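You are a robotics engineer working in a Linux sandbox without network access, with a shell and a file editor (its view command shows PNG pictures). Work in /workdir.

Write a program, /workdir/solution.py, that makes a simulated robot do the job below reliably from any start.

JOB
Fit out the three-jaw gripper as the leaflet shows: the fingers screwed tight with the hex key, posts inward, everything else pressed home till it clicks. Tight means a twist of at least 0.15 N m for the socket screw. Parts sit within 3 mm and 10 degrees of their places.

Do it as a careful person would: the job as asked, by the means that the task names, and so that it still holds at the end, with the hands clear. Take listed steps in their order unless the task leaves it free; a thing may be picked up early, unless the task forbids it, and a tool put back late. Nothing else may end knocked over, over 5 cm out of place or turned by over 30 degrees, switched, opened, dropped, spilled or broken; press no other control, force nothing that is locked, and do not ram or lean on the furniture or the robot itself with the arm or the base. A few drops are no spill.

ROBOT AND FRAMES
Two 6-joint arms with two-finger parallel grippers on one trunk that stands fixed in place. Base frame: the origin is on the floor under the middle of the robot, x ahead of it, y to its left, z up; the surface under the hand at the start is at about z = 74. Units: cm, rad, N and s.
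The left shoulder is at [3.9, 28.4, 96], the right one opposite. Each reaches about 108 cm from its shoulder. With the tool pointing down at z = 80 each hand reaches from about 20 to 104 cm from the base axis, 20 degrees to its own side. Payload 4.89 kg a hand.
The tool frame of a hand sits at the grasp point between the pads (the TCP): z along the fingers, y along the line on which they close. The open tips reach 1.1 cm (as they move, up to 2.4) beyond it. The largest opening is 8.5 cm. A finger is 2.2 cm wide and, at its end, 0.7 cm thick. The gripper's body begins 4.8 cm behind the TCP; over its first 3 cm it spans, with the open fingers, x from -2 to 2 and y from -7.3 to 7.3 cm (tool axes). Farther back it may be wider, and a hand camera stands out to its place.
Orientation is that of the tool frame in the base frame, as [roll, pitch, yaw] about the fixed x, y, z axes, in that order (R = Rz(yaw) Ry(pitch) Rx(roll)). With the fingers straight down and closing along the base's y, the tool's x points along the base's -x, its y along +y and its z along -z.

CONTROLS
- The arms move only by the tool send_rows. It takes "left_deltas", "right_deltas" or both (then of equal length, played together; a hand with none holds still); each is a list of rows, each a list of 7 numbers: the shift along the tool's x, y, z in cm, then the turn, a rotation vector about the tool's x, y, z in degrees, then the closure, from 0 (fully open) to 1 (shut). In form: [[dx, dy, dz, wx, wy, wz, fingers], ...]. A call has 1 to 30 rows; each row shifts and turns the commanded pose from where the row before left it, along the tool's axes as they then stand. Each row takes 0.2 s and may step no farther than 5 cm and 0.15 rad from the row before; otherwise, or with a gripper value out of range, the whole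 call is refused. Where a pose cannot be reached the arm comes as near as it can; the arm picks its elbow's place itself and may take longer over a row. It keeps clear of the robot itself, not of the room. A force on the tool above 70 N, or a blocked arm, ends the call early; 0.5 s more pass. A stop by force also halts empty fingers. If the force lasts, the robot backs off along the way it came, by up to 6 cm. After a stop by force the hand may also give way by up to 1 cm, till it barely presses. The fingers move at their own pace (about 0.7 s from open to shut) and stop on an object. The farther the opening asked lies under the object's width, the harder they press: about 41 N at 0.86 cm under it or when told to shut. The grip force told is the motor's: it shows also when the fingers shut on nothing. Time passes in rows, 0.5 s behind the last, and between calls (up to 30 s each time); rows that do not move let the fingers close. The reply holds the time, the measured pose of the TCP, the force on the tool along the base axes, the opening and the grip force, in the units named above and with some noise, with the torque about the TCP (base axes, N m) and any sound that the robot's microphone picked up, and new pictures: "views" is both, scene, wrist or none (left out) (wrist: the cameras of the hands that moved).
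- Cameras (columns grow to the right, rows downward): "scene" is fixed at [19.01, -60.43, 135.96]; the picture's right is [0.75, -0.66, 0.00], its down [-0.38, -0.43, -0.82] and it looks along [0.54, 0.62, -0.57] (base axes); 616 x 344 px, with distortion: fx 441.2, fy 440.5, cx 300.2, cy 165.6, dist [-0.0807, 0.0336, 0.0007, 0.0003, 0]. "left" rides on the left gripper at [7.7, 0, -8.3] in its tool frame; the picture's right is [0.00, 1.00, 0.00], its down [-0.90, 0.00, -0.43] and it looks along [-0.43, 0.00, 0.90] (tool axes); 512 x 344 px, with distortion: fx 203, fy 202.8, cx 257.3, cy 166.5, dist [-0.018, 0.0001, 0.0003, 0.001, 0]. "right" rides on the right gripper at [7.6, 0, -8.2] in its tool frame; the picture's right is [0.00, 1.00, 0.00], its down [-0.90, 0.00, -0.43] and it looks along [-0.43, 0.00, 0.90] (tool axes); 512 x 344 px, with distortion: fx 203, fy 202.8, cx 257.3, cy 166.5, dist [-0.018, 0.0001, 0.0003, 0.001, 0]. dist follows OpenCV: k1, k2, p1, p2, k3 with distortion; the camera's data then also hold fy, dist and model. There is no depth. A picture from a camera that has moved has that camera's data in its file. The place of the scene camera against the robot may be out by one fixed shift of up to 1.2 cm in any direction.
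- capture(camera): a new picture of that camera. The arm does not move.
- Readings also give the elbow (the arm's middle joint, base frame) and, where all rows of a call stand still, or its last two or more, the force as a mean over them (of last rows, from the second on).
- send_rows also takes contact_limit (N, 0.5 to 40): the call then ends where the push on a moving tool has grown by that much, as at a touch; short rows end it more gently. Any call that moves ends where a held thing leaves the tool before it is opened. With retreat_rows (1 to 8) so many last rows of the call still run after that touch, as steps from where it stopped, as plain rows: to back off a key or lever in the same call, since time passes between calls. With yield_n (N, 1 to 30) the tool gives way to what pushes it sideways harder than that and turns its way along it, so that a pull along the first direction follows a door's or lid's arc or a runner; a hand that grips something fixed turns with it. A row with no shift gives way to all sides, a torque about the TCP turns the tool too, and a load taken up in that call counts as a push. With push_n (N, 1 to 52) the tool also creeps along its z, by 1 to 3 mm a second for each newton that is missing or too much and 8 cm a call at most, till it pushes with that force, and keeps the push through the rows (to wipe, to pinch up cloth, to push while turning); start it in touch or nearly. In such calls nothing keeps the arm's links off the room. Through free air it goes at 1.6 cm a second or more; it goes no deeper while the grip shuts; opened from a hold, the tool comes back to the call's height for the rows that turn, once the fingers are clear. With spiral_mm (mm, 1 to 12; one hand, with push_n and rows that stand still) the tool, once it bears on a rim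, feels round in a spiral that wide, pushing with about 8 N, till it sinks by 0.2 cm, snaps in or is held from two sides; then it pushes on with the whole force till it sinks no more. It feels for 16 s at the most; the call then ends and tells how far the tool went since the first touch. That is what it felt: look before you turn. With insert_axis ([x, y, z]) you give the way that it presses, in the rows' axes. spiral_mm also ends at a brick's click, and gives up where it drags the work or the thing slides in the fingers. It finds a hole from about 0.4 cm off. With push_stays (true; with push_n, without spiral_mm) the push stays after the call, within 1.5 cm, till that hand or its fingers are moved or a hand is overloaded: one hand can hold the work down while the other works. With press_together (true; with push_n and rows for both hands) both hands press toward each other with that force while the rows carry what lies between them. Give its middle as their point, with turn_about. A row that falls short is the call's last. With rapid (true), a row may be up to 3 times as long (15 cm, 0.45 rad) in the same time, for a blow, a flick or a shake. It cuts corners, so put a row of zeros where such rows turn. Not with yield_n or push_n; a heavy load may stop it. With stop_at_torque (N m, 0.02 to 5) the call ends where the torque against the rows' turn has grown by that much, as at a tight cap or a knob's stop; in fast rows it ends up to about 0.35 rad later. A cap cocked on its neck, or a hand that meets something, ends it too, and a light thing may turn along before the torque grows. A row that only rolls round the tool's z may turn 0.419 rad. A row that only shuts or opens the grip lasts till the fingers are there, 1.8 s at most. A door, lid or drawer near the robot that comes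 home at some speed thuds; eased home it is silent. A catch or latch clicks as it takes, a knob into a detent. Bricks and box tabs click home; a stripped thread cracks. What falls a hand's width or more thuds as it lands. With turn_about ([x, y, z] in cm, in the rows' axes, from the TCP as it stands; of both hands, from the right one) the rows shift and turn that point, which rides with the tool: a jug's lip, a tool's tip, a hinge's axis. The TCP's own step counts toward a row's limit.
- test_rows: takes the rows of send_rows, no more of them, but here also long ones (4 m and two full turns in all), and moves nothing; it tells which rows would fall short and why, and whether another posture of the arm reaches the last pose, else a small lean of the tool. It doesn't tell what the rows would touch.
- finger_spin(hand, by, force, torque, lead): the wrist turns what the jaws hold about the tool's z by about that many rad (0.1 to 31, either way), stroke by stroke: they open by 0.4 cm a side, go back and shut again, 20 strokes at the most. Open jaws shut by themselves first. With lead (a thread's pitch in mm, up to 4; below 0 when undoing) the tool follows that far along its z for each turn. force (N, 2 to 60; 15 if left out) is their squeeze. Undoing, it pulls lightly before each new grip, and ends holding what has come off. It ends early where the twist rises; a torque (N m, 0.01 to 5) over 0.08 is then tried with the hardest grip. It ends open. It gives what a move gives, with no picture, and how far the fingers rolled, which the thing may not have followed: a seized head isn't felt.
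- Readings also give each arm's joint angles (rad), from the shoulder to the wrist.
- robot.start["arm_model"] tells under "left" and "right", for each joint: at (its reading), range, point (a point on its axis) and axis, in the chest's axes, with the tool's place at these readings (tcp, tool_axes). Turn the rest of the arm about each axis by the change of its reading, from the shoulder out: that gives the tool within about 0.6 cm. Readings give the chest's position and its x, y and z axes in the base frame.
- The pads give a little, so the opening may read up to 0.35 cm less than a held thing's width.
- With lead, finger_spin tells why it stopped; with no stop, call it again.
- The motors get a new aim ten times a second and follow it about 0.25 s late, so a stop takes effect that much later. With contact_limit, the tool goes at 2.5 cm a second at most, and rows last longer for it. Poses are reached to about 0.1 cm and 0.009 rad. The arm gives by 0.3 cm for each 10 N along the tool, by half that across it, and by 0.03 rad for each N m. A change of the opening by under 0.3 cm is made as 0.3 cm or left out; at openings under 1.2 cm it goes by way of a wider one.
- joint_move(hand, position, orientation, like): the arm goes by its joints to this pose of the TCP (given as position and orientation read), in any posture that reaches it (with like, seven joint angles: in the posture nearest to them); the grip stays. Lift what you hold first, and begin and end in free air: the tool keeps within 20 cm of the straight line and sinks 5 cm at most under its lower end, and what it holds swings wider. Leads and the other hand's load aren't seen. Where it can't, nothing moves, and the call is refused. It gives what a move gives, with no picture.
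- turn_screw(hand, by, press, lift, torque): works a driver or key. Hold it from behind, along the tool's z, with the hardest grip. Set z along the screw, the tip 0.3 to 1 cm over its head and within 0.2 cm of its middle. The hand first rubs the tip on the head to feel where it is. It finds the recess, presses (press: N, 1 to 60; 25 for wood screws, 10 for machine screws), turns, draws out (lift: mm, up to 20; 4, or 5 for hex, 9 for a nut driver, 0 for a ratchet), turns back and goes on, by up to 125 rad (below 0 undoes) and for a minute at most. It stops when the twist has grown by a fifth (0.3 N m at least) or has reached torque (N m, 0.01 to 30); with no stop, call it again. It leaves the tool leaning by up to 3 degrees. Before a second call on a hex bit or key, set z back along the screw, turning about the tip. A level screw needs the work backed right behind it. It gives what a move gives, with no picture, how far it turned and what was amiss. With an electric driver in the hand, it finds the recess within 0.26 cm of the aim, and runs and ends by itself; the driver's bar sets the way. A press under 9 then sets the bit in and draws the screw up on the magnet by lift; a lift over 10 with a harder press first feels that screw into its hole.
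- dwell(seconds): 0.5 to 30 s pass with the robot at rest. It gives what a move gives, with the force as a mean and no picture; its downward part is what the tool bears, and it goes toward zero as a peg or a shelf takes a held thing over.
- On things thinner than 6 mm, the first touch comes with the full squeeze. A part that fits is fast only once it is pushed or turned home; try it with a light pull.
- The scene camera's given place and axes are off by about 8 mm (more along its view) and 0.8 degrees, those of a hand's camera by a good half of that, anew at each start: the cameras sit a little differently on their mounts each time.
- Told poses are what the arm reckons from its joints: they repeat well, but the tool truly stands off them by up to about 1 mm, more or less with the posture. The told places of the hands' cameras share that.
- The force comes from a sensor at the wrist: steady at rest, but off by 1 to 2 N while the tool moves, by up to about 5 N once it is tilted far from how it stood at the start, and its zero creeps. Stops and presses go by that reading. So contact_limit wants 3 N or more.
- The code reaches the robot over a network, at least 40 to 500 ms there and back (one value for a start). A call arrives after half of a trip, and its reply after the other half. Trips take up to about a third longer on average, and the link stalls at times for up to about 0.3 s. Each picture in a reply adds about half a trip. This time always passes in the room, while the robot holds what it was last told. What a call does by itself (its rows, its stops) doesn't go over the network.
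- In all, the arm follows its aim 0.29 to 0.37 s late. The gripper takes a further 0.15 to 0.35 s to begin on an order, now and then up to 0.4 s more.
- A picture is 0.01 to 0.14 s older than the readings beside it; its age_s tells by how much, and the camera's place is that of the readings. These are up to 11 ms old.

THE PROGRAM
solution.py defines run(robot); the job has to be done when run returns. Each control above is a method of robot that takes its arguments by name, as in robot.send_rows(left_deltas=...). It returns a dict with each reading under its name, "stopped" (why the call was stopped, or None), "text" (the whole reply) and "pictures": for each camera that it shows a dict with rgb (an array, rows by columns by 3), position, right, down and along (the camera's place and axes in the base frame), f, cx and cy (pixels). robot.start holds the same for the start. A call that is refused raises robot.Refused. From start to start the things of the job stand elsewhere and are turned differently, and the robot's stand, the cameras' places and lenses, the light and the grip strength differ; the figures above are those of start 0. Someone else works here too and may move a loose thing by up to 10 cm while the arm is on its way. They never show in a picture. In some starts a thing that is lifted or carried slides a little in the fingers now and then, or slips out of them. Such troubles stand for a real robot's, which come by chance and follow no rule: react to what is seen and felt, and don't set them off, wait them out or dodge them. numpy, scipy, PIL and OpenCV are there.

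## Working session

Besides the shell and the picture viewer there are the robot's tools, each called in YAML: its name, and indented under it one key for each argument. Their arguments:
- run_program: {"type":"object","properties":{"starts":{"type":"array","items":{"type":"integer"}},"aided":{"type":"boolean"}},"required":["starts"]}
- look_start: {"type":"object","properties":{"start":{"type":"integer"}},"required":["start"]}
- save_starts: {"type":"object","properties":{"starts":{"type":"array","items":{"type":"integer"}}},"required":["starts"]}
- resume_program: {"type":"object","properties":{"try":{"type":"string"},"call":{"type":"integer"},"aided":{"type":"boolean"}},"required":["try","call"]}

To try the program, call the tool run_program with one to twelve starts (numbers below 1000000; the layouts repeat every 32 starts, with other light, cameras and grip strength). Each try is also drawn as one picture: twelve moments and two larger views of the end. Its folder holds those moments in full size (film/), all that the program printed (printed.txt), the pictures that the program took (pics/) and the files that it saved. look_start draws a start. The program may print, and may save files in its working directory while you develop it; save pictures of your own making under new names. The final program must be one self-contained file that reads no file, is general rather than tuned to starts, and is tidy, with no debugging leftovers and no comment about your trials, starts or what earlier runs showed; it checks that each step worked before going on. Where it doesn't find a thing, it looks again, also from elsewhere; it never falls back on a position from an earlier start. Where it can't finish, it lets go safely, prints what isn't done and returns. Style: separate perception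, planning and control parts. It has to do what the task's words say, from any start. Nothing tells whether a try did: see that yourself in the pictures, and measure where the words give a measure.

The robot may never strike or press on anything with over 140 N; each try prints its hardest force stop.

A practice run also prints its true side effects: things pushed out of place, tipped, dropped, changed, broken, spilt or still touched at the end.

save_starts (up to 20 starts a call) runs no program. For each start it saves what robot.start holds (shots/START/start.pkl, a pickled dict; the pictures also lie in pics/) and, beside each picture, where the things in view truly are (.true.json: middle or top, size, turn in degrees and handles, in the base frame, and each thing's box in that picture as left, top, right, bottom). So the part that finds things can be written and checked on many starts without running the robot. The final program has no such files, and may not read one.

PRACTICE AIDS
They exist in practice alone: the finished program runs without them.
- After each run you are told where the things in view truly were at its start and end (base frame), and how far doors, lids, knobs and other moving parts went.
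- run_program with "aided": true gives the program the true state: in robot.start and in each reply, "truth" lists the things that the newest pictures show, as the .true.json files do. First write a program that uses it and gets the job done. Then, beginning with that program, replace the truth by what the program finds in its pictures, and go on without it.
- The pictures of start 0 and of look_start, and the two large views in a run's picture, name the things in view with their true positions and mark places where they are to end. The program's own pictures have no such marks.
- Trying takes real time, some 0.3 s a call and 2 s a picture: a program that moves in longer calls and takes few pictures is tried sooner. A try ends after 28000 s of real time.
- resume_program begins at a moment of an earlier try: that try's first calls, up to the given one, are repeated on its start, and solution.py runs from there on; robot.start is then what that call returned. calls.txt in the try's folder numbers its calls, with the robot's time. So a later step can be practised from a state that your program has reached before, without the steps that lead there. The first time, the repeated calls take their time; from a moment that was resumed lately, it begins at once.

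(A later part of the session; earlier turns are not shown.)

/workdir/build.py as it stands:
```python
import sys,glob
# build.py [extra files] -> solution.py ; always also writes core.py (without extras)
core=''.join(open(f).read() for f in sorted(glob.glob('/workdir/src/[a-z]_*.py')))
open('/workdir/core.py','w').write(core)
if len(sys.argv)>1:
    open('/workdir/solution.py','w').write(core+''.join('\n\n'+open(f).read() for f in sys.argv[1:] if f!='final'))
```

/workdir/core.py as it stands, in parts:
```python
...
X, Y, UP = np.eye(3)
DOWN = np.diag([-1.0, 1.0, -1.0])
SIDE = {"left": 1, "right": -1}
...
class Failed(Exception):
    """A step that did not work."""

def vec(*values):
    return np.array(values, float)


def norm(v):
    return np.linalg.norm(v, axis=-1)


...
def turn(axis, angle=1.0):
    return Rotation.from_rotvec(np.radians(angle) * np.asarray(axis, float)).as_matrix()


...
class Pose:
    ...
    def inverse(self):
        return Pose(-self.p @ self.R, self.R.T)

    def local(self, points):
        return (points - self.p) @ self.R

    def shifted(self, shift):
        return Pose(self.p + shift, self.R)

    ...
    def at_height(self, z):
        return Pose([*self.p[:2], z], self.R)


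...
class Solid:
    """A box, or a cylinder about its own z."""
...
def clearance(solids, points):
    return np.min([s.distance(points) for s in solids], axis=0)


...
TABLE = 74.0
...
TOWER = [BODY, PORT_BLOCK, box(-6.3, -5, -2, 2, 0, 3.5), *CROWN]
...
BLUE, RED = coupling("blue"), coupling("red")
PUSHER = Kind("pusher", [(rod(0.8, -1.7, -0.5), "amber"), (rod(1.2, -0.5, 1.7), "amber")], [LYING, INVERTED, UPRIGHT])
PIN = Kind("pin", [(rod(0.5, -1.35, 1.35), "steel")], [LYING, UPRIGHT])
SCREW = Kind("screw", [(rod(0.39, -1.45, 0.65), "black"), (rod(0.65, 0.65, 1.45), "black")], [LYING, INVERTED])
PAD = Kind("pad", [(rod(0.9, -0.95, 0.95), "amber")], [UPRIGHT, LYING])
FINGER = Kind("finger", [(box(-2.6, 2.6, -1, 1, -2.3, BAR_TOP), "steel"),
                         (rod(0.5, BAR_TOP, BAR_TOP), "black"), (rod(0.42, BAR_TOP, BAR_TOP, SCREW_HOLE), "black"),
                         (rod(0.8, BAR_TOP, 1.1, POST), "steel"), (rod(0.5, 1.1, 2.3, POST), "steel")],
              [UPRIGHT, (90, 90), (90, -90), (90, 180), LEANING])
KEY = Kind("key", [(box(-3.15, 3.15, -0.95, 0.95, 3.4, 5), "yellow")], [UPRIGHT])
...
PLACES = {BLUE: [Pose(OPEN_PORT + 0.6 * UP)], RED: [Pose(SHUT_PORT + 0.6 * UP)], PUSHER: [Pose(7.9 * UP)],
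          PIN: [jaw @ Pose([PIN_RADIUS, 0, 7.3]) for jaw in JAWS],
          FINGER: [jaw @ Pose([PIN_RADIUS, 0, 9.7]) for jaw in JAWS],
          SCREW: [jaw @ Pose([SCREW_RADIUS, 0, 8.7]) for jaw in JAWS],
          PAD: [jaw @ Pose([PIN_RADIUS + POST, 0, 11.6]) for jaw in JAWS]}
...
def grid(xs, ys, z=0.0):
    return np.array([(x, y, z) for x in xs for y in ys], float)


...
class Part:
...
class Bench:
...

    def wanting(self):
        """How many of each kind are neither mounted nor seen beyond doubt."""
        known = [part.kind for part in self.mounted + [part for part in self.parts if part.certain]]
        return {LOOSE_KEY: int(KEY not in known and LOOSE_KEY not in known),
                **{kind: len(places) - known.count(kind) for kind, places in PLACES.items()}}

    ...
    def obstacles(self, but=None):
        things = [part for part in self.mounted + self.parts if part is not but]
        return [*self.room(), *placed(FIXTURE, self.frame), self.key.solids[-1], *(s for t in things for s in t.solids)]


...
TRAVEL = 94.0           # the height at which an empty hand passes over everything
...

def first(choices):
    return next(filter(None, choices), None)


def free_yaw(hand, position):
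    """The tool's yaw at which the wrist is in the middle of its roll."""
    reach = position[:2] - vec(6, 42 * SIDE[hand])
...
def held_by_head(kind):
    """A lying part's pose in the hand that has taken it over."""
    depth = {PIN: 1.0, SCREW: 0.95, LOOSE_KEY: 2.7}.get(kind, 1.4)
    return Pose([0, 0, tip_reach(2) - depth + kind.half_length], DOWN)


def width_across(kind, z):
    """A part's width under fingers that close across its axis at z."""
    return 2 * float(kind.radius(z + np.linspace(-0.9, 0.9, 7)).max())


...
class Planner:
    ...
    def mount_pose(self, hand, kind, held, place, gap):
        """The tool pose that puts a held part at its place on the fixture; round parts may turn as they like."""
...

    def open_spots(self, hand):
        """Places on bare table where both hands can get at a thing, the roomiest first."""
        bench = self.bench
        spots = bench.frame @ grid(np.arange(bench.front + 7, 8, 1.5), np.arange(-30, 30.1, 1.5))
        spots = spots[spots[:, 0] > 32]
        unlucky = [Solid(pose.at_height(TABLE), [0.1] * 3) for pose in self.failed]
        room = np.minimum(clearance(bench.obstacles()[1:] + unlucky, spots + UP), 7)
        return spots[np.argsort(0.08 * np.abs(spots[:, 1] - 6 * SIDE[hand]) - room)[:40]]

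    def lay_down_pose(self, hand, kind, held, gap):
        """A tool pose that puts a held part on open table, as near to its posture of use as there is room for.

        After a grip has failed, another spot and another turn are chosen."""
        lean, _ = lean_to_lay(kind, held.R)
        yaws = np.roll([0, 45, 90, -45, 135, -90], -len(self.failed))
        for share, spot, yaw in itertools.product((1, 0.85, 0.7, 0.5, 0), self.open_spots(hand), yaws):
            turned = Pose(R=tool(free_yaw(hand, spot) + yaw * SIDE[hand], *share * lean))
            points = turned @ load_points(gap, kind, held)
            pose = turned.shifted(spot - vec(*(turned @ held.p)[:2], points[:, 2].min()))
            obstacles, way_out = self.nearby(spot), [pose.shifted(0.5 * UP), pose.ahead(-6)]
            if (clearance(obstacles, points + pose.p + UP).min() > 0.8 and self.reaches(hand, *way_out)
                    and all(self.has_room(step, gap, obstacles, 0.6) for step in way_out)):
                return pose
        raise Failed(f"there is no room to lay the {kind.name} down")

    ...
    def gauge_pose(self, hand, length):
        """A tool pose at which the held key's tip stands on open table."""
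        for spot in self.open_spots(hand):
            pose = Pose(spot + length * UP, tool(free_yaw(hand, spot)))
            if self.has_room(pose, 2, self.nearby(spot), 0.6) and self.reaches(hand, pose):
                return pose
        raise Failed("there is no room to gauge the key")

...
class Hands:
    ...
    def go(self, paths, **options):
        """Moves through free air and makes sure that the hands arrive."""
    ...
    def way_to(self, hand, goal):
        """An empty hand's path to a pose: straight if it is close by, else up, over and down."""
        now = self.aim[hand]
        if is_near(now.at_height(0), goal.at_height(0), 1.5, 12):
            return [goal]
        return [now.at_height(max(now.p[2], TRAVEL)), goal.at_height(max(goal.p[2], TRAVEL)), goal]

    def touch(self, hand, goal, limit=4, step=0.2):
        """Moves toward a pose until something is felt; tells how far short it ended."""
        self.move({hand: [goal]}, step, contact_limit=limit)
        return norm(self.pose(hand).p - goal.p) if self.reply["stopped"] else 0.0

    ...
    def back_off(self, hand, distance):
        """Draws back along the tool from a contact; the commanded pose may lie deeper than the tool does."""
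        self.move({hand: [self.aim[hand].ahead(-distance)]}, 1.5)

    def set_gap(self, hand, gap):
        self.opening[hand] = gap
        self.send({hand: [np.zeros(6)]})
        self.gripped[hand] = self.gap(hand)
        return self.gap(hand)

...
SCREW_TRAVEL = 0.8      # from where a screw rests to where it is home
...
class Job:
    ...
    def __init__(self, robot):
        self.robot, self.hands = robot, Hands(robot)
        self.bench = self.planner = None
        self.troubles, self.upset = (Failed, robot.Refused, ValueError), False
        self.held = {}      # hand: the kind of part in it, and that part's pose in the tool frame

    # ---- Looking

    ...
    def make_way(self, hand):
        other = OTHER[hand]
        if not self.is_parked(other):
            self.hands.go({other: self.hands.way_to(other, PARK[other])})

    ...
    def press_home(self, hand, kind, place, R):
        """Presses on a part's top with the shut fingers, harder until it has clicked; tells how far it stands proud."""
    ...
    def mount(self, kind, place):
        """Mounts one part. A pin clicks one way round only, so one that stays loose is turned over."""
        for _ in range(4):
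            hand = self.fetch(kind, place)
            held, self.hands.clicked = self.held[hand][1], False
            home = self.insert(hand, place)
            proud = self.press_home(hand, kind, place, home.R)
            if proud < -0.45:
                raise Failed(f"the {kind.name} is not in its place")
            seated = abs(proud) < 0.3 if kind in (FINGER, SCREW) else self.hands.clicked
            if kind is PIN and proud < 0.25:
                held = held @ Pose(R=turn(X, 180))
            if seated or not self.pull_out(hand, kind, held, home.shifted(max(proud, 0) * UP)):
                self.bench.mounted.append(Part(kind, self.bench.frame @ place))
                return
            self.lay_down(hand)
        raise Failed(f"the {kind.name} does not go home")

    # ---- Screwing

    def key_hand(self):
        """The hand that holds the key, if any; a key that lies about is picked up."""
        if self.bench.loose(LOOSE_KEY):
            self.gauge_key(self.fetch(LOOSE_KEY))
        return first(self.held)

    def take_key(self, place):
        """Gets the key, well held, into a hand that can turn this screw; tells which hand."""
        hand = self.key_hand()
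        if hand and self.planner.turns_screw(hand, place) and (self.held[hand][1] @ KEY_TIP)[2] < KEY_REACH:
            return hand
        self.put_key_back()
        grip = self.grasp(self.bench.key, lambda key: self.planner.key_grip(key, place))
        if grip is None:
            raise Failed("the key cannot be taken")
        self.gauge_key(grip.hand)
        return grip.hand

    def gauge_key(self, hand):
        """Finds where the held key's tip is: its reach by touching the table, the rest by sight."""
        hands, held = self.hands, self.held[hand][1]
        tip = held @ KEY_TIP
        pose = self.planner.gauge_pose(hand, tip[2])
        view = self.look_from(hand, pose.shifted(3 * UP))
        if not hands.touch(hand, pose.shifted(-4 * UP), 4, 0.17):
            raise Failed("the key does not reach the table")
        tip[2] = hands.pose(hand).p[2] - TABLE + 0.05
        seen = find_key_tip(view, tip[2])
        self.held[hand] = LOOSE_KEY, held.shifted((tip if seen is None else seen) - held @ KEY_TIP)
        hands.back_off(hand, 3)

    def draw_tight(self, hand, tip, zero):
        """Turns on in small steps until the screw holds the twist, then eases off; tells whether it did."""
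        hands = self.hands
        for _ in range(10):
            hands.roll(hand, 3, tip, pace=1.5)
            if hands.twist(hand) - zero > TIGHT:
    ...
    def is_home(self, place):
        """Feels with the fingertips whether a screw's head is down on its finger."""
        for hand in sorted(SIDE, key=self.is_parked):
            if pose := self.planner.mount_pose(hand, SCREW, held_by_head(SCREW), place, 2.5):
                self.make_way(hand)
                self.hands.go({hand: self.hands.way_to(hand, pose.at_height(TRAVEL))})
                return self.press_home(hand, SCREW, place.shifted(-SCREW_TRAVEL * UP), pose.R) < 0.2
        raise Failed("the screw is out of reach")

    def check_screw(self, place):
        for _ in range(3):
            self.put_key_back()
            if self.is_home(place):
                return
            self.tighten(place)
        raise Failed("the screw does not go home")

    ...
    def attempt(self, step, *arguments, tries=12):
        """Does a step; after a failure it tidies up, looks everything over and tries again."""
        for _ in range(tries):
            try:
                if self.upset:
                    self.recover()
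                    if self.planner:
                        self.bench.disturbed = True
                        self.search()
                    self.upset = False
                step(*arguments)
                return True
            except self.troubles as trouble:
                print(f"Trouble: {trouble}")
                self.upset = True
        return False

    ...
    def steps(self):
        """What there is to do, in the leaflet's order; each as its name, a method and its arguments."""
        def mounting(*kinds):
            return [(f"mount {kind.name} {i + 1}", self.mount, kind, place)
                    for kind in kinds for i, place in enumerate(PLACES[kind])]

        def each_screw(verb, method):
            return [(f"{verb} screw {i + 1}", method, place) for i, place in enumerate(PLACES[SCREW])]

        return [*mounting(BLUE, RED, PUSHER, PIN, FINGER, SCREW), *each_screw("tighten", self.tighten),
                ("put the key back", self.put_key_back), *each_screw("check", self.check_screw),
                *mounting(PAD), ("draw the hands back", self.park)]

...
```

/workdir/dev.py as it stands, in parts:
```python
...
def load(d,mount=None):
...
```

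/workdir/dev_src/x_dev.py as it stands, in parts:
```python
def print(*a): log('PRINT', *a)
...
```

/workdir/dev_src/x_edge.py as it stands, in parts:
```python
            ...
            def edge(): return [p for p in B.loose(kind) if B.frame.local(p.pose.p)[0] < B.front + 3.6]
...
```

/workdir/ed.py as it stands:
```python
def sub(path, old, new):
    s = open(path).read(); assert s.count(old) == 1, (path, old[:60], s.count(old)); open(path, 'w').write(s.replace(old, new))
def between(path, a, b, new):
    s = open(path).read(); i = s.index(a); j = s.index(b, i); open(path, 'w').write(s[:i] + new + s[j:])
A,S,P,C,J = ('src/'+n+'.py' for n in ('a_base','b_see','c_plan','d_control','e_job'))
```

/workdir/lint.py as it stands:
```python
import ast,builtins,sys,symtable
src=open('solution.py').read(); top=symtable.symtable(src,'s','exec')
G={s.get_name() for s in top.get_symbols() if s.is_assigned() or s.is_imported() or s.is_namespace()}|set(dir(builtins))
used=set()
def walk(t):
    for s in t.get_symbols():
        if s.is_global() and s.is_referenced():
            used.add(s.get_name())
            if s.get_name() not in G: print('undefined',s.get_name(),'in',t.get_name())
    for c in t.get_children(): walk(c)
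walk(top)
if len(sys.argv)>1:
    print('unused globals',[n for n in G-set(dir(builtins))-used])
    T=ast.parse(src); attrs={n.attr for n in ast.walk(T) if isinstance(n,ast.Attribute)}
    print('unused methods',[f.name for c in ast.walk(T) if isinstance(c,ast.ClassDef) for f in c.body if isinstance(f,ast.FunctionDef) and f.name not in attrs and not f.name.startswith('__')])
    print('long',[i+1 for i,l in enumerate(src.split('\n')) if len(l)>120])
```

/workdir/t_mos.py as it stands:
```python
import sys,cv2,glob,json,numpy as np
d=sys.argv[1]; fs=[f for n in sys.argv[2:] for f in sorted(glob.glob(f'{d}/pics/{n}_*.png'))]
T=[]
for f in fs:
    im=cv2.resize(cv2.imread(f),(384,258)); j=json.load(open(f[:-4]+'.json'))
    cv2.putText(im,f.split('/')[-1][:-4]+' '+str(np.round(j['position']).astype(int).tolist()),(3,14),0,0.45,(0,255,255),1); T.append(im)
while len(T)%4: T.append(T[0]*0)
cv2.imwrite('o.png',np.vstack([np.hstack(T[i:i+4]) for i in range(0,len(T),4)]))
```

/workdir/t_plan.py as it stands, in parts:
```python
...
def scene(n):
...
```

View /workdir/runs/039_start154/film.png

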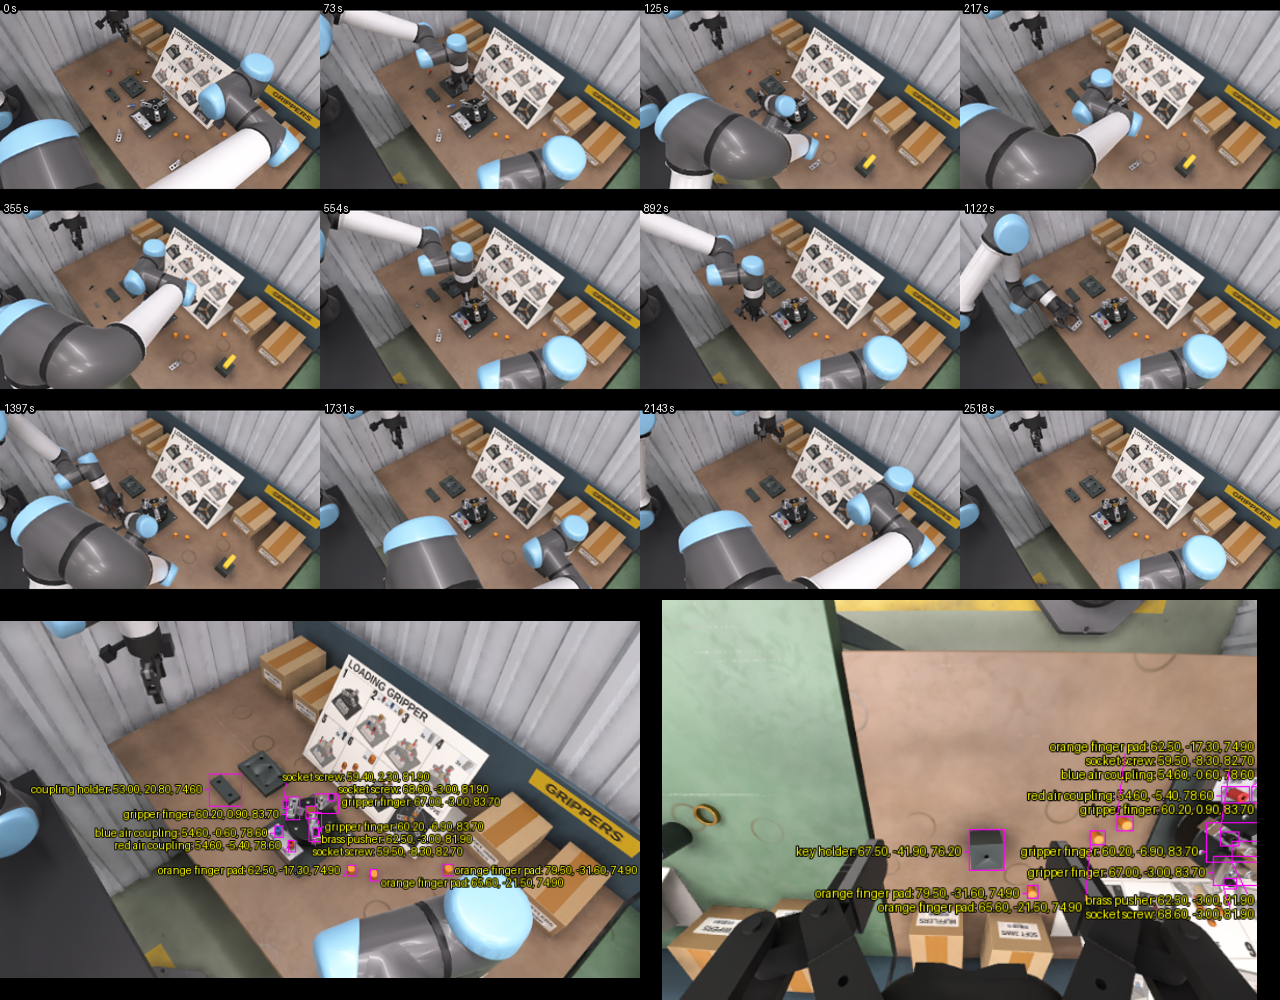

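```bash
cd /workdir; python3 - <<'EOF'
import numpy as np,os,json
d='runs/039_start154'
T=[float(l.split()[1]) for l in open(d+'/calls.txt') if l[0].isdigit()]
dt=np.diff([0]+T)
pics=sorted(p for p in os.listdir(d+'/pics') if p.endswith('json'))
j=json.load(open(d+'/pics/'+pics[10])); print(j.keys())
print(' '.join(p[:-5].replace('_left','l').replace('_right','r')+str(np.round(json.load(open(d+'/pics/'+p))['position']).astype(int).tolist()).replace(' ','') for p in pics[19:150]))
print(' '.join(f'{i+1}:{x:.1f}' for i,x in enumerate(dt) if 250<i<680))
EOF
```

```text
dict_keys(['position', 'right', 'down', 'along', 'f', 'cx', 'cy', 'fy', 'dist', 'model', 'age_s'])
023l[60,1,93] 038l[48,14,92] 072l[52,32,93] 101l[68,20,93] 109l[42,31,104] 109r[42,-37,105] 110l[60,31,103] 110r[60,-37,103] 111l[60,11,103] 111r[60,-17,103] 113l[42,11,104] 113r[42,-17,105] 115l[63,-11,99] 116l[55,-3,99] 117l[63,5,99] 119l[70,-3,99] 120l[66,38,93] 148l[67,22,93] 174l[50,16,93] 215r[42,-5,93] 216r[42,-5,93] 243l[44,28,93] 284r[42,-5,93] 311r[37,-7,93] 327r[45,-27,93] 334l[42,31,104] 334r[42,-37,105] 335l[60,31,103] 335r[60,-37,103] 336l[60,11,103] 336r[60,-17,103] 337l[42,11,104] 337r[42,-17,105] 340l[63,-11,99] 341l[55,-3,99] 342l[63,5,99] 343l[70,-3,99] 345r[48,-26,93] 362l[68,2,94] 377l[43,31,104] 377r[42,-37,105] 378l[60,31,103] 378r[60,-37,103] 379l[60,11,103] 379r[60,-17,103] 380l[42,11,104] 380r[42,-17,105] 382l[62,-11,99] 383l[55,-3,99] 384l[63,5,99] 385l[70,-3,99] 388l[36,-1,88] 398l[42,31,104] 398r[42,-37,105] 399l[60,31,103] 399r[60,-37,103] 400l[60,11,103] 400r[60,-17,103] 401l[42,11,104] 401r[42,-17,105] 403l[63,-11,99] 404l[55,-3,99] 405l[63,5,99] 406l[70,-3,99] 408l[42,16,91] 418l[42,31,104] 418r[42,-37,105] 419l[60,31,103] 419r[60,-37,103] 420l[60,11,103] 420r[60,-17,103] 422l[42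,11,104] 422r[42,-17,105] 424l[62,-11,99] 425l[55,-3,99] 426l[63,5,99] 427l[70,-3,99] 428l[43,16,91] 440l[42,31,105] 440r[42,-37,105] 441l[60,31,103] 441r[60,-37,103] 442l[60,11,103] 442r[60,-17,103] 443l[42,11,104] 443r[42,-17,105] 445l[62,-11,99] 446l[55,-3,99] 447l[63,5,99] 448l[70,-3,99] 449l[37,4,93] 465l[43,21,93] 490l[38,30,93] 516l[75,30,93] 526l[36,6,93] 550r[60,-42,100] 556r[38,-10,94] 602r[38,-10,95] 643r[38,-10,96] 647r[67,-42,100] 652r[60,-43,101] 653r[60,-43,100] 660r[38,-10,94] 665l[42,31,104] 665r[42,-37,104] 666l[60,31,103] 666r[60,-37,103] 667l[60,11,103] 667r[60,-17,103] 668l[42,11,104] 668r[42,-17,104] 670l[63,-11,99] 671l[55,-3,99] 672l[63,5,99] 673l[70,-3,99] 675l[54,20,103] 675r[54,-26,103] 676l[67,24,103] 676r[67,-30,103] 677l[67,10,103] 677r[67,-16,103] 678l[47,10,103] 678r[47,-16,103] 681l[42,31,104] 681r[42,-37,104] 683l[60,31,103] 683r[60,-37,103] 684l[60,11,103] 684r[60,-17,103] 685l[42,11,104] 685r[42,-17,105]
252:1.5 253:5.2 254:3.3 255:2.1 256:2.8 257:4.9 258:1.4 259:1.5 260:1.2 261:1.7 262:3.3 263:1.6 264:1.5 265:3.5 266:4.7 267:1.5 268:3.9 269:1.5 270:1.2 271:4.7 272:1.5 273:3.5 274:1.4 275:1.5 276:1.2 277:1.5 278:3.3 279:1.7 280:1.4 281:6.6 282:1.5 283:3.8 284:1.5 285:1.2 286:2.2 287:1.2 288:3.1 289:2.9 290:2.8 291:2.9 292:2.8 293:4.0 294:3.6 295:2.4 296:2.3 297:19.4 298:3.9 299:1.5 300:3.8 301:1.5 302:1.3 303:3.5 304:1.4 305:3.4 306:1.4 307:1.5 308:1.3 309:1.4 310:3.3 311:1.7 312:1.5 313:5.2 314:4.5 315:2.5 316:3.9 317:2.3 318:1.6 319:1.3 320:3.7 321:1.2 322:1.7 323:6.9 324:2.5 325:1.1 326:1.4 327:1.7 328:3.4 329:2.9 330:2.8 331:2.8 332:2.9 333:4.0 334:3.6 335:2.3 336:2.4 337:20.3 338:1.4 339:1.7 340:3.9 341:2.1 342:1.3 343:5.2 344:3.6 345:1.2 346:1.4 347:1.7 348:6.3 349:2.8 350:2.8 351:2.9 352:2.8 353:4.1 354:2.3 355:2.4 356:2.3 357:20.0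 358:1.6 359:3.8 360:2.4 361:1.2 362:6.9 363:3.7 364:1.0 365:1.5 366:1.7 367:6.2 368:2.8 369:2.9 370:2.8 371:2.9 372:4.0 373:2.4 374:2.3 375:2.4 376:20.8 377:1.5 378:3.9 379:2.1 380:1.3 381:6.9 382:1.1 383:3.5 384:1.1 385:1.5 386:1.6 387:6.3 388:2.8 389:2.9 390:2.8 391:2.8 392:4.1 393:2.3 394:2.4 395:2.3 396:18.3 397:1.5 398:3.9 399:1.4 400:1.3 401:4.5 402:2.0 403:3.7 404:1.4 405:1.5 406:1.2 407:1.5 408:3.3 409:1.6 410:1.5 411:3.3 412:1.5 413:4.3 414:1.0 415:1.7 416:1.3 417:2.3 418:4.8 419:2.5 420:1.6 421:1.5 422:4.4 423:3.1 424:2.7 425:2.4 426:17.5 427:1.5 428:1.4 429:1.2 430:1.6 431:3.4 432:1.6 433:1.4 434:3.6 435:3.2 436:1.5 437:4.2 438:1.0 439:1.5 440:1.2 441:4.8 442:1.0 443:4.7 444:2.4 445:1.7 446:1.4 447:4.3 448:3.5 449:2.0 450:1.4 451:10.6 452:1.5 453:1.4 454:1.3 455:1.4 456:3.2 457:1.7 458:1.4 459:4.1 460:4.0 461:1.7 462:4.1 463:1.6 464:1.9 465:4.5 466:3.0 467:1.0 468:1.7 469:1.7 470:3.3 471:3.1 472:4.4 473:1.1 474:1.4 475:1.3 476:4.9 477:1.1 478:4.7 479:2.4 480:1.6 481:1.5 482:4.2 483:3.5 484:2.1 485:3.4 486:1.6 487:1.4 488:1.3 489:1.7 490:3.2 491:1.7 492:1.4 493:3.3 494:1.5 495:3.8 496:1.7 497:1.5 498:4.4 499:1.4 500:4.6 501:1.3 502:5.3 503:1.7 504:3.4 505:6.1 506:1.1 507:3.9 508:2.9 509:6.0 510:1.1 511:3.8 512:3.0 513:6.1 514:1.0 515:3.9 516:2.9 517:6.0 518:1.1 519:3.8 520:2.8 521:6.0 522:1.1 523:3.8 524:3.0 525:6.3 526:1.0 527:3.9 528:3.0 529:6.2 530:1.0 531:4.1 532:2.5 533:3.0 534:1.3 535:1.2 536:1.3 537:1.2 538:1.3 539:1.5 540:1.2 541:3.2 542:2.9 543:1.4 544:4.7 545:1.3 546:5.3 547:3.4 548:6.1 549:1.2 550:3.9 551:3.0 552:6.1 553:1.1 554:3.8 555:3.0 556:6.0 557:1.1 558:3.8 559:2.8 560:6.1 561:1.1 562:3.9 563:2.8 564:6.0 565:1.1 566:3.8 567:3.0 568:6.1 569:1.0 570:3.9 571:2.3 572:6.1 573:1.0 574:3.9 575:2.9 576:2.1 577:1.2 578:1.3 579:1.2 580:1.5 581:1.3 582:3.7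 583:1.5 584:4.4 585:1.2 586:4.5 587:1.5 588:2.4 589:5.4 590:2.1 591:2.1 592:1.4 593:1.7 594:1.5 595:3.8 596:1.5 597:1.4 598:4.3 599:1.4 600:1.9 601:1.2 602:5.1 603:1.2 604:7.3 605:2.8 606:2.9 607:2.8 608:2.9 609:4.0 610:2.4 611:2.3 612:2.4 613:15.9 614:1.7 615:2.6 616:2.5 617:2.8 618:16.5 619:1.2 620:3.5 621:2.9 622:2.8 623:2.8 624:2.9 625:4.0 626:2.4 627:2.3 628:2.4 629:15.4 630:1.7 631:2.6 632:2.4 633:2.9 634:16.2 635:1.3 636:3.4 637:2.8 638:2.9 639:2.8 640:2.9 641:4.0 642:3.5 643:2.4 644:2.5 645:15.0 646:1.6 647:2.6 648:2.5 649:2.9 650:16.5 651:1.3 652:3.7 653:2.8 654:2.9 655:2.8 656:2.9 657:4.0 658:2.4 659:2.3 660:2.4 661:15.1 662:1.6 663:2.7 664:2.4 665:2.9 666:16.6 667:1.2 668:3.4 669:2.9 670:2.8 671:2.9 672:2.8 673:4.1 674:2.3 675:2.4 676:2.3 677:15.5 678:1.7 679:2.6 680:2.6
```

```bash
cd /workdir; cat > t_crop.py <<'EOF'
import sys,cv2,glob,json,numpy as np
# t_crop.py dir x,y,z radius_cm pics...   crops round a 3D point
d=sys.argv[1]; P=np.array(eval(sys.argv[2]),float); r=float(sys.argv[3]); T=[]
for f in [f for n in sys.argv[4:] for f in sorted(glob.glob(f'{d}/pics/{n}*.png'))]:
    im=cv2.imread(f); j=json.load(open(f[:-4]+'.json')); v=P-j['position']
    c=np.array([v@j['right'],v@j['down'],v@j['along']]); u=c[:2]/c[2]*j['f']+[j['cx'],j['cy']]; s=150/(r*j['f']/c[2])
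    o=cv2.warpAffine(im,np.array([[s,0,150-s*u[0]],[0,s,150-s*u[1]]]),(300,300),flags=cv2.INTER_CUBIC)
    cv2.putText(o,f.split('/')[-1][:-4],(3,14),0,0.45,(0,255,255),1); T.append(o)
while len(T)%5: T.append(T[0]*0)
cv2.imwrite('o.png',np.vstack([np.hstack(T[i:i+5]) for i in range(0,len(T),5)]))
EOF
python3 t_crop.py runs/039_start154 62.5,-3,82 9 341 342 383 384 404 405 425 426 445 446 447 448 670 671 672; cp o.png o1.png; python3 t_mos.py runs/039_start154 550 556 602 643 647 652 653 660; cp o.png o2.png
```

```text
(no output)
```

View /workdir/o1.png

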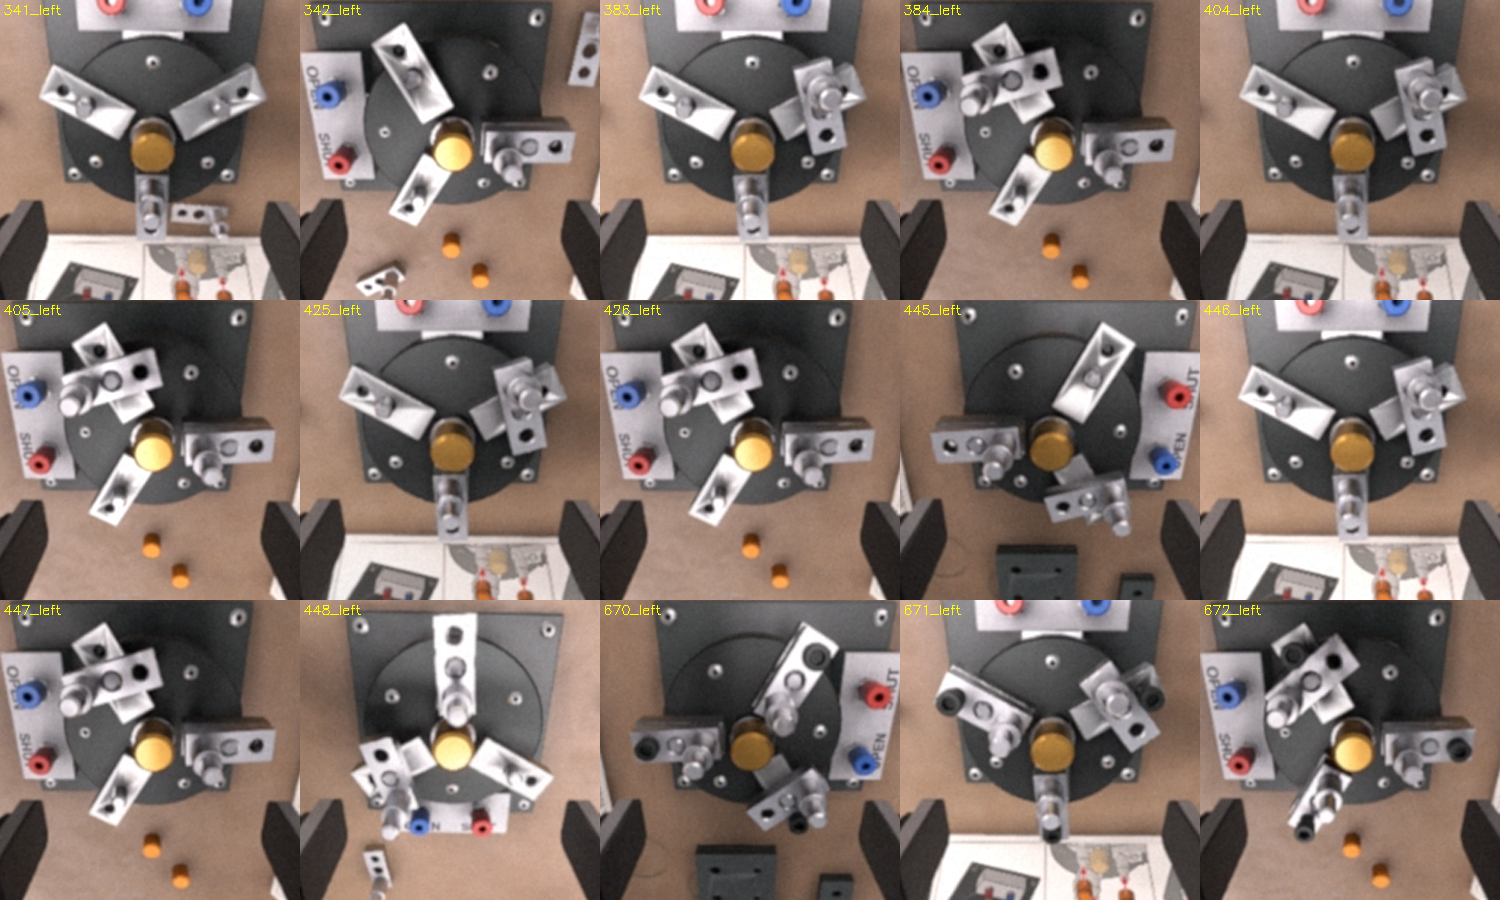

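View /workdir/o2.png

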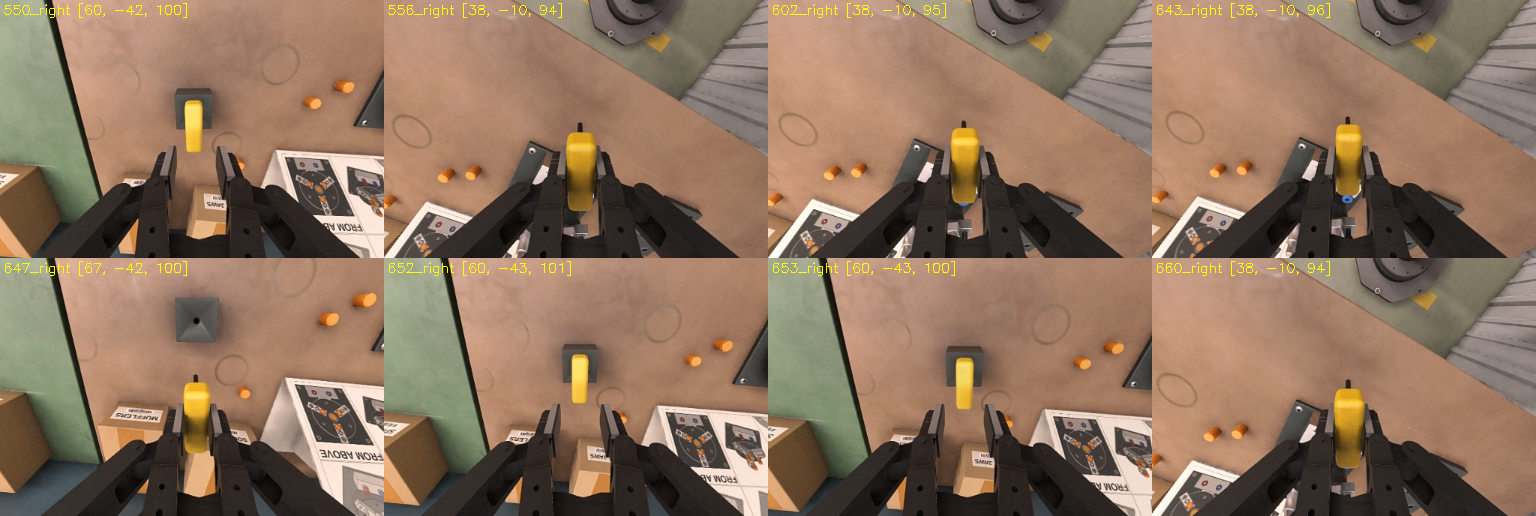

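```bash
cd /workdir; python3 - <<'EOF'
import cv2,numpy as np
d='runs/039_start154/pics/'
T=[cv2.resize(cv2.imread(d+n+'.png'),None,fx=1.4,fy=1.4) for n in ('345_right','362_left','380_left','388_left')]
cv2.imwrite('o.png',np.vstack([np.hstack(T[:2]),np.hstack(T[2:])]))
EOF
cat runs/039_start154/pics/362_left.json; sed -n 310,330p runs/039_start154/calls.txt
```

```text
{"position": [68.26, 1.79, 93.93], "right": [0.0586, 0.9983, -0.0051], "down": [0.9718, -0.0559, 0.229], "along": [0.2283, -0.0184, -0.9734], "f": 203.0, "cx": 257.3, "cy": 166.5, "fy": 202.8, "dist": [-0.018, 0.0001, 0.0003, 0.001, 0], "model": "radial", "age_s": 0.048}310 864.1 s send_rows
311 865.8 s send_rows
312 867.3 s send_rows
313 872.5 s send_rows
314 877.0 s send_rows
315 879.5 s send_rows
316 883.4 s send_rows
317 885.7 s send_rows
318 887.3 s send_rows
319 888.6 s send_rows
320 892.3 s send_rows
321 893.5 s send_rows
322 895.2 s send_rows
323 902.1 s send_rows
324 904.6 s send_rows
325 905.7 s send_rows
326 907.1 s send_rows
327 908.8 s send_rows
328 912.2 s send_rows
329 915.1 s send_rows
330 917.9 s send_rows
```

View /workdir/o.png

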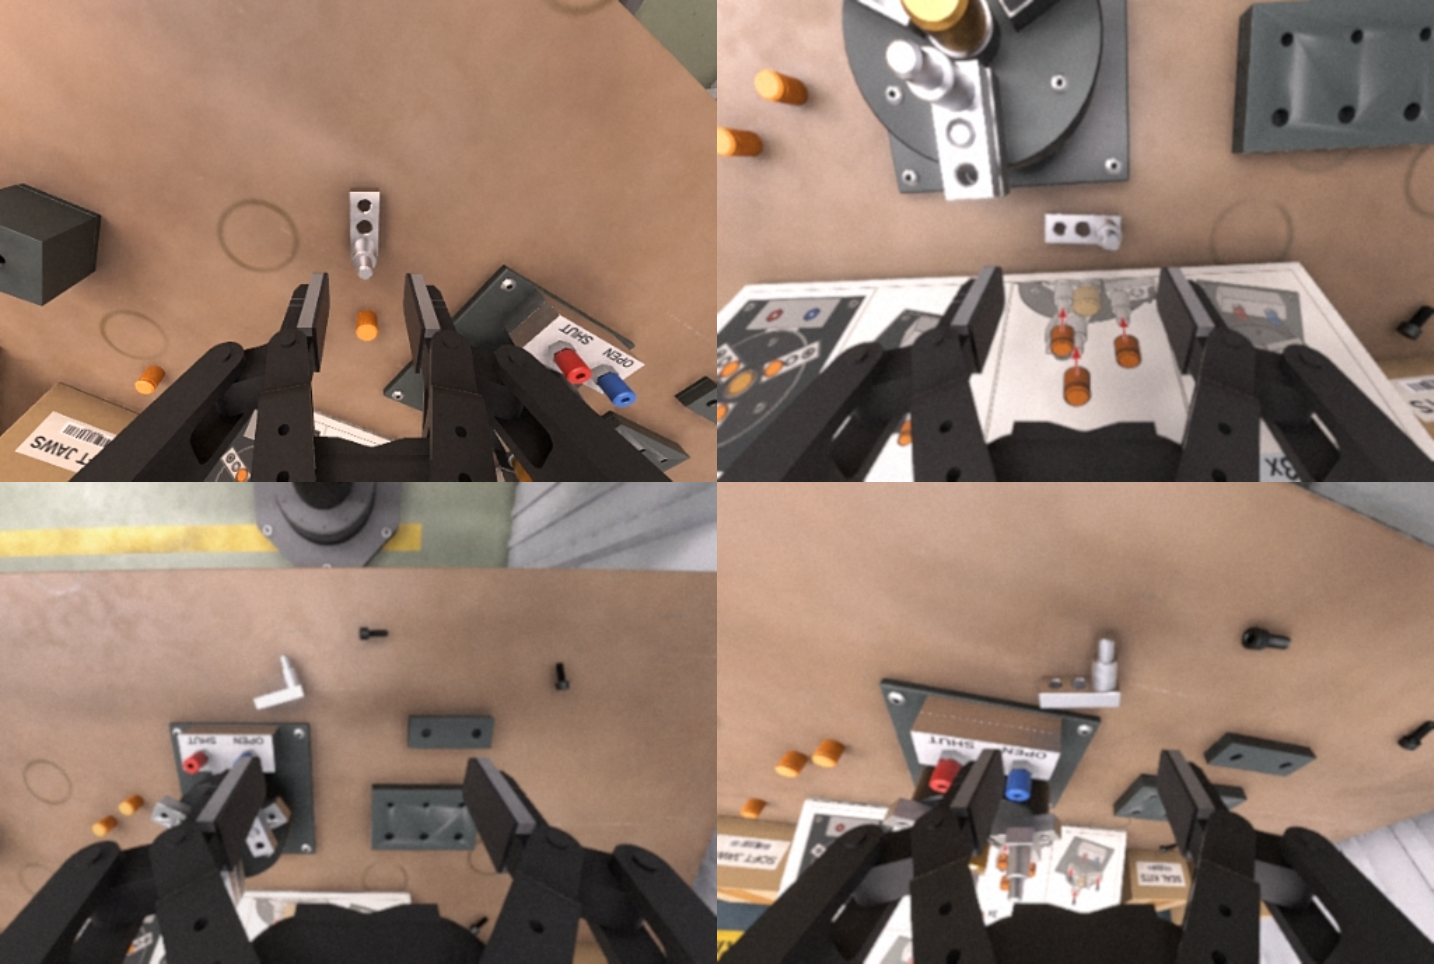

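```bash
cd /workdir; export OMP_NUM_THREADS=1 OPENBLAS_NUM_THREADS=1
python3 - <<'EOF'
from ed import *
sub(P,'''def first(choices):
    return next(filter(None, choices), None)


''','')
sub(A,'''def vec(*values):
''','''def first(choices):
    return next(filter(None, choices), None)


def vec(*values):
''')
sub(S,'''    def wanting(self):
''','''    def mounted_at(self, place):
        return first(part for part in self.mounted if norm(part.pose.p - self.frame @ place.p) < 0.1)

    def wanting(self):
''')
sub(P,'''    def open_spots(self, hand):
        """Places on bare table where both hands can get at a thing, the roomiest first."""
        bench = self.bench
        spots = bench.frame @ grid(np.arange(bench.front + 7, 8, 1.5), np.arange(-30, 30.1, 1.5))
        spots = spots[spots[:, 0] > 32]
        unlucky = [Solid(pose.at_height(TABLE), [0.1] * 3) for pose in self.failed]
        room = np.minimum(clearance(bench.obstacles()[1:] + unlucky, spots + UP), 7)
        return spots[np.argsort(0.08 * np.abs(spots[:, 1] - 6 * SIDE[hand]) - room)[:40]]
''','''    def open_spots(self, hand, radius):
        """Places on bare table where both hands can get at a thing; first those with room, far from the edge."""
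        bench = self.bench
        spots = bench.frame @ grid(np.arange(bench.front + 7, 8, 1.5), np.arange(-30, 30.1, 1.5))
        spots = spots[spots[:, 0] > 32]
        unlucky = [Solid(pose.at_height(TABLE), [0.1] * 3) for pose in self.failed]
        room = np.minimum(clearance(bench.obstacles()[1:] + unlucky, spots + UP), radius)
        inside = np.minimum(bench.frame.local(spots)[:, 0] - bench.front, 20)
        return spots[np.argsort(0.08 * np.abs(spots[:, 1] - 6 * SIDE[hand]) - room - inside / radius)[:40]]
''')
sub(P,'self.open_spots(hand), yaws):','self.open_spots(hand, 7), yaws):')
sub(P,'for spot in self.open_spots(hand):','for spot in self.open_spots(hand, 4.5):')
sub(P,'''def width_across(kind, z):
''','''BAR_HOLDS = [Pose([0, 0, 0.3], DOWN @ turn(UP, yaw)) for yaw in (0, 180)]   # a finger held across its middle
SWING_GAP = 6.4         # an opening that takes in a mounted finger however it has swung round its pin


def width_across(kind, z):
''')
sub(J,'''        self.troubles, self.upset = (Failed, robot.Refused, ValueError), False
        self.held = {}      # hand: the kind of part in it, and that part's pose in the tool frame
''','''        self.troubles, self.upset = (Failed, robot.Refused, ValueError), False
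        self.held = {}          # hand: the kind of part in it, and that part's pose in the tool frame
        self.squared = False    # whether the fingers have been set straight since the last trouble
''')
sub(J,'''        raise Failed(f"the {kind.name} does not go home")

''','''        raise Failed(f"the {kind.name} does not go home")

    def go_over(self, kind, holds, place, gap):
        """Brings an empty hand over a mounted part; gives the hand and a pose at which it could hold it."""
        for hand, held in itertools.product(sorted(SIDE, key=self.is_parked), holds):
            if pose := self.planner.mount_pose(hand, kind, held, place, gap):
                self.make_way(hand)
                self.hands.go({hand: self.hands.way_to(hand, pose.at_height(TRAVEL))})
                return hand, pose
        raise Failed(f"the mounted {kind.name} is out of reach")

    def square_finger(self, place):
        """Feels for a finger's post and sets its bar straight by a squeeze; one that has swung too far comes off."""
        hands, finger = self.hands, self.bench.mounted_at(place)
        hand, pose = self.go_over(FINGER, BAR_HOLDS, place, SWING_GAP)
        inward = abs(self.press_home(hand, FINGER, place, pose.R)) < 0.3
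        hands.set_gap(hand, SWING_GAP)
        hands.go({hand: [pose.shifted(5 * UP)]})
        hands.touch(hand, pose, 4, 0.35)
        gap = hands.set_gap(hand, 0)
        square = inward and gap < 2.25
        if square or gap < 1.5:
            hands.set_gap(hand, 3.2)
        else:
            self.held[hand] = FINGER, pose.inverse() @ finger.pose
        hands.back_off(hand, 5)
        if not square:
            self.bench.mounted.remove(finger)
            raise Failed("a finger has been knocked out of line")

    def mount_screw(self, place):
        """A finger can swing round its pin until it has its screw, so the fingers without one are seen to first."""
        if not self.squared:
            unscrewed = PLACES[FINGER][PLACES[SCREW].index(place):]
            for finger in unscrewed:
                if not self.bench.mounted_at(finger):
                    self.mount(FINGER, finger)
            for finger in unscrewed:
                self.square_finger(finger)
            self.squared = True
        self.mount(SCREW, place)

''')
between(J,'''        for hand in sorted(SIDE, key=self.is_parked):
            if pose := self.planner.mount_pose(hand, SCREW''','''
    def check_screw''','''        hand, pose = self.go_over(SCREW, [held_by_head(SCREW)], place, 2.5)
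        return self.press_home(hand, SCREW, place.shifted(-SCREW_TRAVEL * UP), pose.R) < 0.2
''')
sub(J,'''                print(f"Trouble: {trouble}")
                self.upset = True
''','''                print(f"Trouble: {trouble}")
                self.upset, self.squared = True, False
''')
sub(J,'''        return [*mounting(BLUE, RED, PUSHER, PIN, FINGER, SCREW), *each_screw("tighten", self.tighten),
                ("put the key back", self.put_key_back), *each_screw("check", self.check_screw),
                *mounting(PAD), ("draw the hands back", self.park)]''','''        return [*mounting(BLUE, RED, PUSHER, PIN, FINGER), *each_screw("mount", self.mount_screw),
                *each_screw("tighten", self.tighten), ("put the key back", self.put_key_back),
                *each_screw("check", self.check_screw), *mounting(PAD), ("draw the hands back", self.park)]''')
EOF
python3 build.py final; python3 lint.py x
cat > t_sq.py <<'EOF'
from t_plan import *
def sq(n):
    B,P=scene(n); s=f'{n} {B.frame.p[:2]} '
    full=list(B.parts)
    s+=' lay0 '+' '.join(str(B.frame.local(P.lay_down_pose(h,PIN,Pose([0,0,2],DOWN@turn(Y,90)),2.2).p)[:2].round().astype(int)) for h in SIDE)
    B.parts=[p for p in B.parts if p.kind in (KEY,PAD,SCREW) and clearance(TOWER,B.frame.local(p.pose.p))>5]
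    B.mounted=[Part(k,B.frame@pl) for k in (BLUE,RED,PUSHER,PIN,FINGER) for pl in PLACES[k]]
    s+=' lay1 '+' '.join(str(B.frame.local(P.lay_down_pose(h,FINGER,BAR_HOLDS[0],3.2).p)[:2].round().astype(int)) for h in SIDE)
    B.mounted+=[Part(SCREW,B.frame@pl) for pl in PLACES[SCREW][:2]]
    for pl in PLACES[FINGER]: s+=' '+''.join((h[0] if P.mount_pose(h,FINGER,held,pl,SWING_GAP) else '-') for h in SIDE for held in BAR_HOLDS)
    B.parts=[p for p in B.parts if p.kind is PAD]
    s+=' gauge '+' '.join(str(B.frame.local(P.gauge_pose(h,9.2).p)[:2].round().astype(int)) for h in SIDE)
    return s
if __name__=='__main__':
    with Pool(2) as p:
        for o in p.imap(sq,range(32)): print(o)
EOF
python3 t_sq.py
```

```text
unused globals ['run']
unused methods []
long []
0 [72.5 -3. ]  lay0 [-9 14] [-12 -15] lay1 [-18   9] [ -6 -15] llr- llrr llrr gauge [-8 14] [ -3 -14]
1 [62.5 -3. ]  lay0 [-18   8] [  0 -27] lay1 [-18   9] [  8 -15] llrr llrr llrr gauge [-8 14] [  8 -14]
2 [47.5  2. ]  lay0 [ -8 -26] [ -8 -26] lay1 [  8 -15] [  6 -15] llrr llrr llrr gauge [-8 14] [ -2 -14]
3 [57.5  2. ]  lay0 [  3 -22] [  4 -22] lay1 [ -3 -15] [ -2 -15] llrr llrr llrr gauge [-8 14] [  8 -14]
4 [52.5 -3. ]  lay0 [  3 -15] [  3 -15] lay1 [-18   9] [ -4 -15] llrr llrr llrr gauge [-8 14] [ -2 -14]
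5 [62.5  7. ]  lay0 [  4 -24] [  4 -24] lay1 [  3 -20] [  3 -20] l-rr llrr llrr gauge [  2 -14] [  0 -14]
6 [52.5  2. ]  lay0 [-9 14] [-16 -22] lay1 [ -3 -15] [  2 -15] llrr llrr llrr gauge [-8 14] [ -2 -14]
7 [47.5  2. ]  lay0 [-15  14] [-10 -18] lay1 [  0 -15] [  2 -15] llrr llrr llrr gauge [-8 14] [  0 -14]
8 [57.5 -3. ]  lay0 [-9 14] [  6 -30] lay1 [-9 14] [-15 -14] llrr llrr llrr gauge [-8 14] [ -3 -14]
9 [47.5 -3. ]  lay0 [-9 14] [  8 -22] lay1 [-15  14] [ -6 -20] llrr llrr llrr gauge [-8 14] [  8 -14]
10 [52.5  2. ]  lay0 [  8 -15] [  6 -15] lay1 [  0 -15] [  8 -15] llrr llrr llrr gauge [-8 14] [  0 -14]
11 [47.5 -3. ]  lay0 [-9 14] [  3 -26] lay1 [-15  14] [  0 -15] llrr llrr llrr gauge [-8 14] [  4 -14]
12 [62.5 -3. ]  lay0 [ -3 -16] [ -3 -16] lay1 [-18   9] [ -6 -15] llrr llrr llrr gauge [-8 14] [  8 -14]
13 [47.5 -3. ]  lay0 [-9 14] [  8 -24] lay1 [-15  14] [  0 -15] llrr llrr llrr gauge [-8 14] [  8 -14]
14 [57.5 -3. ]  lay0 [-18  15] [  8 -21] lay1 [-18   9] [  3 -15] llrr llrr llrr gauge [-8 14] [ -6 -14]
15 [52.5  2. ]  lay0 [  8 -21] [  8 -21] lay1 [ -6 -15] [ -6 -15] llrr llrr llrr gauge [ -6 -14] [ -2 -14]
16 [52.5  2. ]  lay0 [  8 -27] [  8 -27] lay1 [-18   4] [  8 -20] llrr llrr llrr gauge [-8 14] [  8 -14]
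17 [67.5  2. ]  lay0 [ -6 -21] [ -4 -21] lay1 [  4 -15] [  8 -15] llrr llrr llrr gauge [-8 14] [  8 -14]
18 [77.5 12. ]  lay0 [  4 -21] [  8 -20] lay1 [  8 -15] [  8 -18] l--- ll-- llrr gauge [  8 -14] [ -2 -18]
19 [52.5 -3. ]  lay0 [-18   2] [  6 -26] lay1 [-18   9] [  6 -15] llrr llrr llrr gauge [-8 14] [  0 -14]
20 [52.5  2. ]  lay0 [  2 -20] [  2 -20] lay1 [  6 -15] [  3 -15] llrr llrr llrr gauge [-8 14] [  8 -14]
21 [52.5  2. ]  lay0 [ -6 -24] [ -6 -24] lay1 [ -6 -15] [ -2 -15] llrr llrr llrr gauge [-8 14] [  0 -14]
22 [47.5  2. ]  lay0 [ -9 -26] [ -9 -26] lay1 [ -6 -15] [ -3 -15] llrr llrr llrr gauge [-8 14] [  8 -14]
23 [57.5  2. ]  lay0 [-12 -15] [-12 -15] lay1 [ -8 -15] [ -8 -15] llrr llrr llrr gauge [ -4 -14] [ -3 -14]
24 [72.5 -3. ]  lay0 [ -2 -20] [ -2 -20] lay1 [-18   9] [  8 -15] llr- llrr llrr gauge [-8 14] [  8 -14]
25 [52.5 -3. ]  lay0 [-9 14] [-18  -3] lay1 [-18   9] [  8 -15] llrr llrr llrr gauge [-8 14] [ -4 -14]
26 [62.5 -3. ]  lay0 [ -8 -16] [ -8 -16] lay1 [-18   6] [ -8 -16] llrr llrr llrr gauge [-8 14] [ -6 -14]
27 [52.5 -3. ]  lay0 [-18  16] [  8 -24] lay1 [-18   9] [ -2 -15] llrr llrr llrr gauge [ 8 12] [ -6 -14]
28 [47.5 -3. ]  lay0 [ -6 -22] [ -6 -22] lay1 [-15  14] [ -6 -15] llrr llrr llrr gauge [-8 14] [ -2 -14]
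29 [47.5  2. ]  lay0 [  8 -21] [  6 -21] lay1 [  4 -15] [ -2 -15] llrr llrr llrr gauge [-8 14] [ -2 -14]
30 [52.5 -3. ]  lay0 [-18   8] [-18  -3] lay1 [-18   8] [  3 -15] llrr llrr llrr gauge [-8 14] [  8 -14]
31 [52.5 -3. ]  lay0 [-20  10] [ -4 -26] lay1 [-16  12] [  0 -22] llrr llrr llrr gauge [-8 14] [ -2 -14]
```

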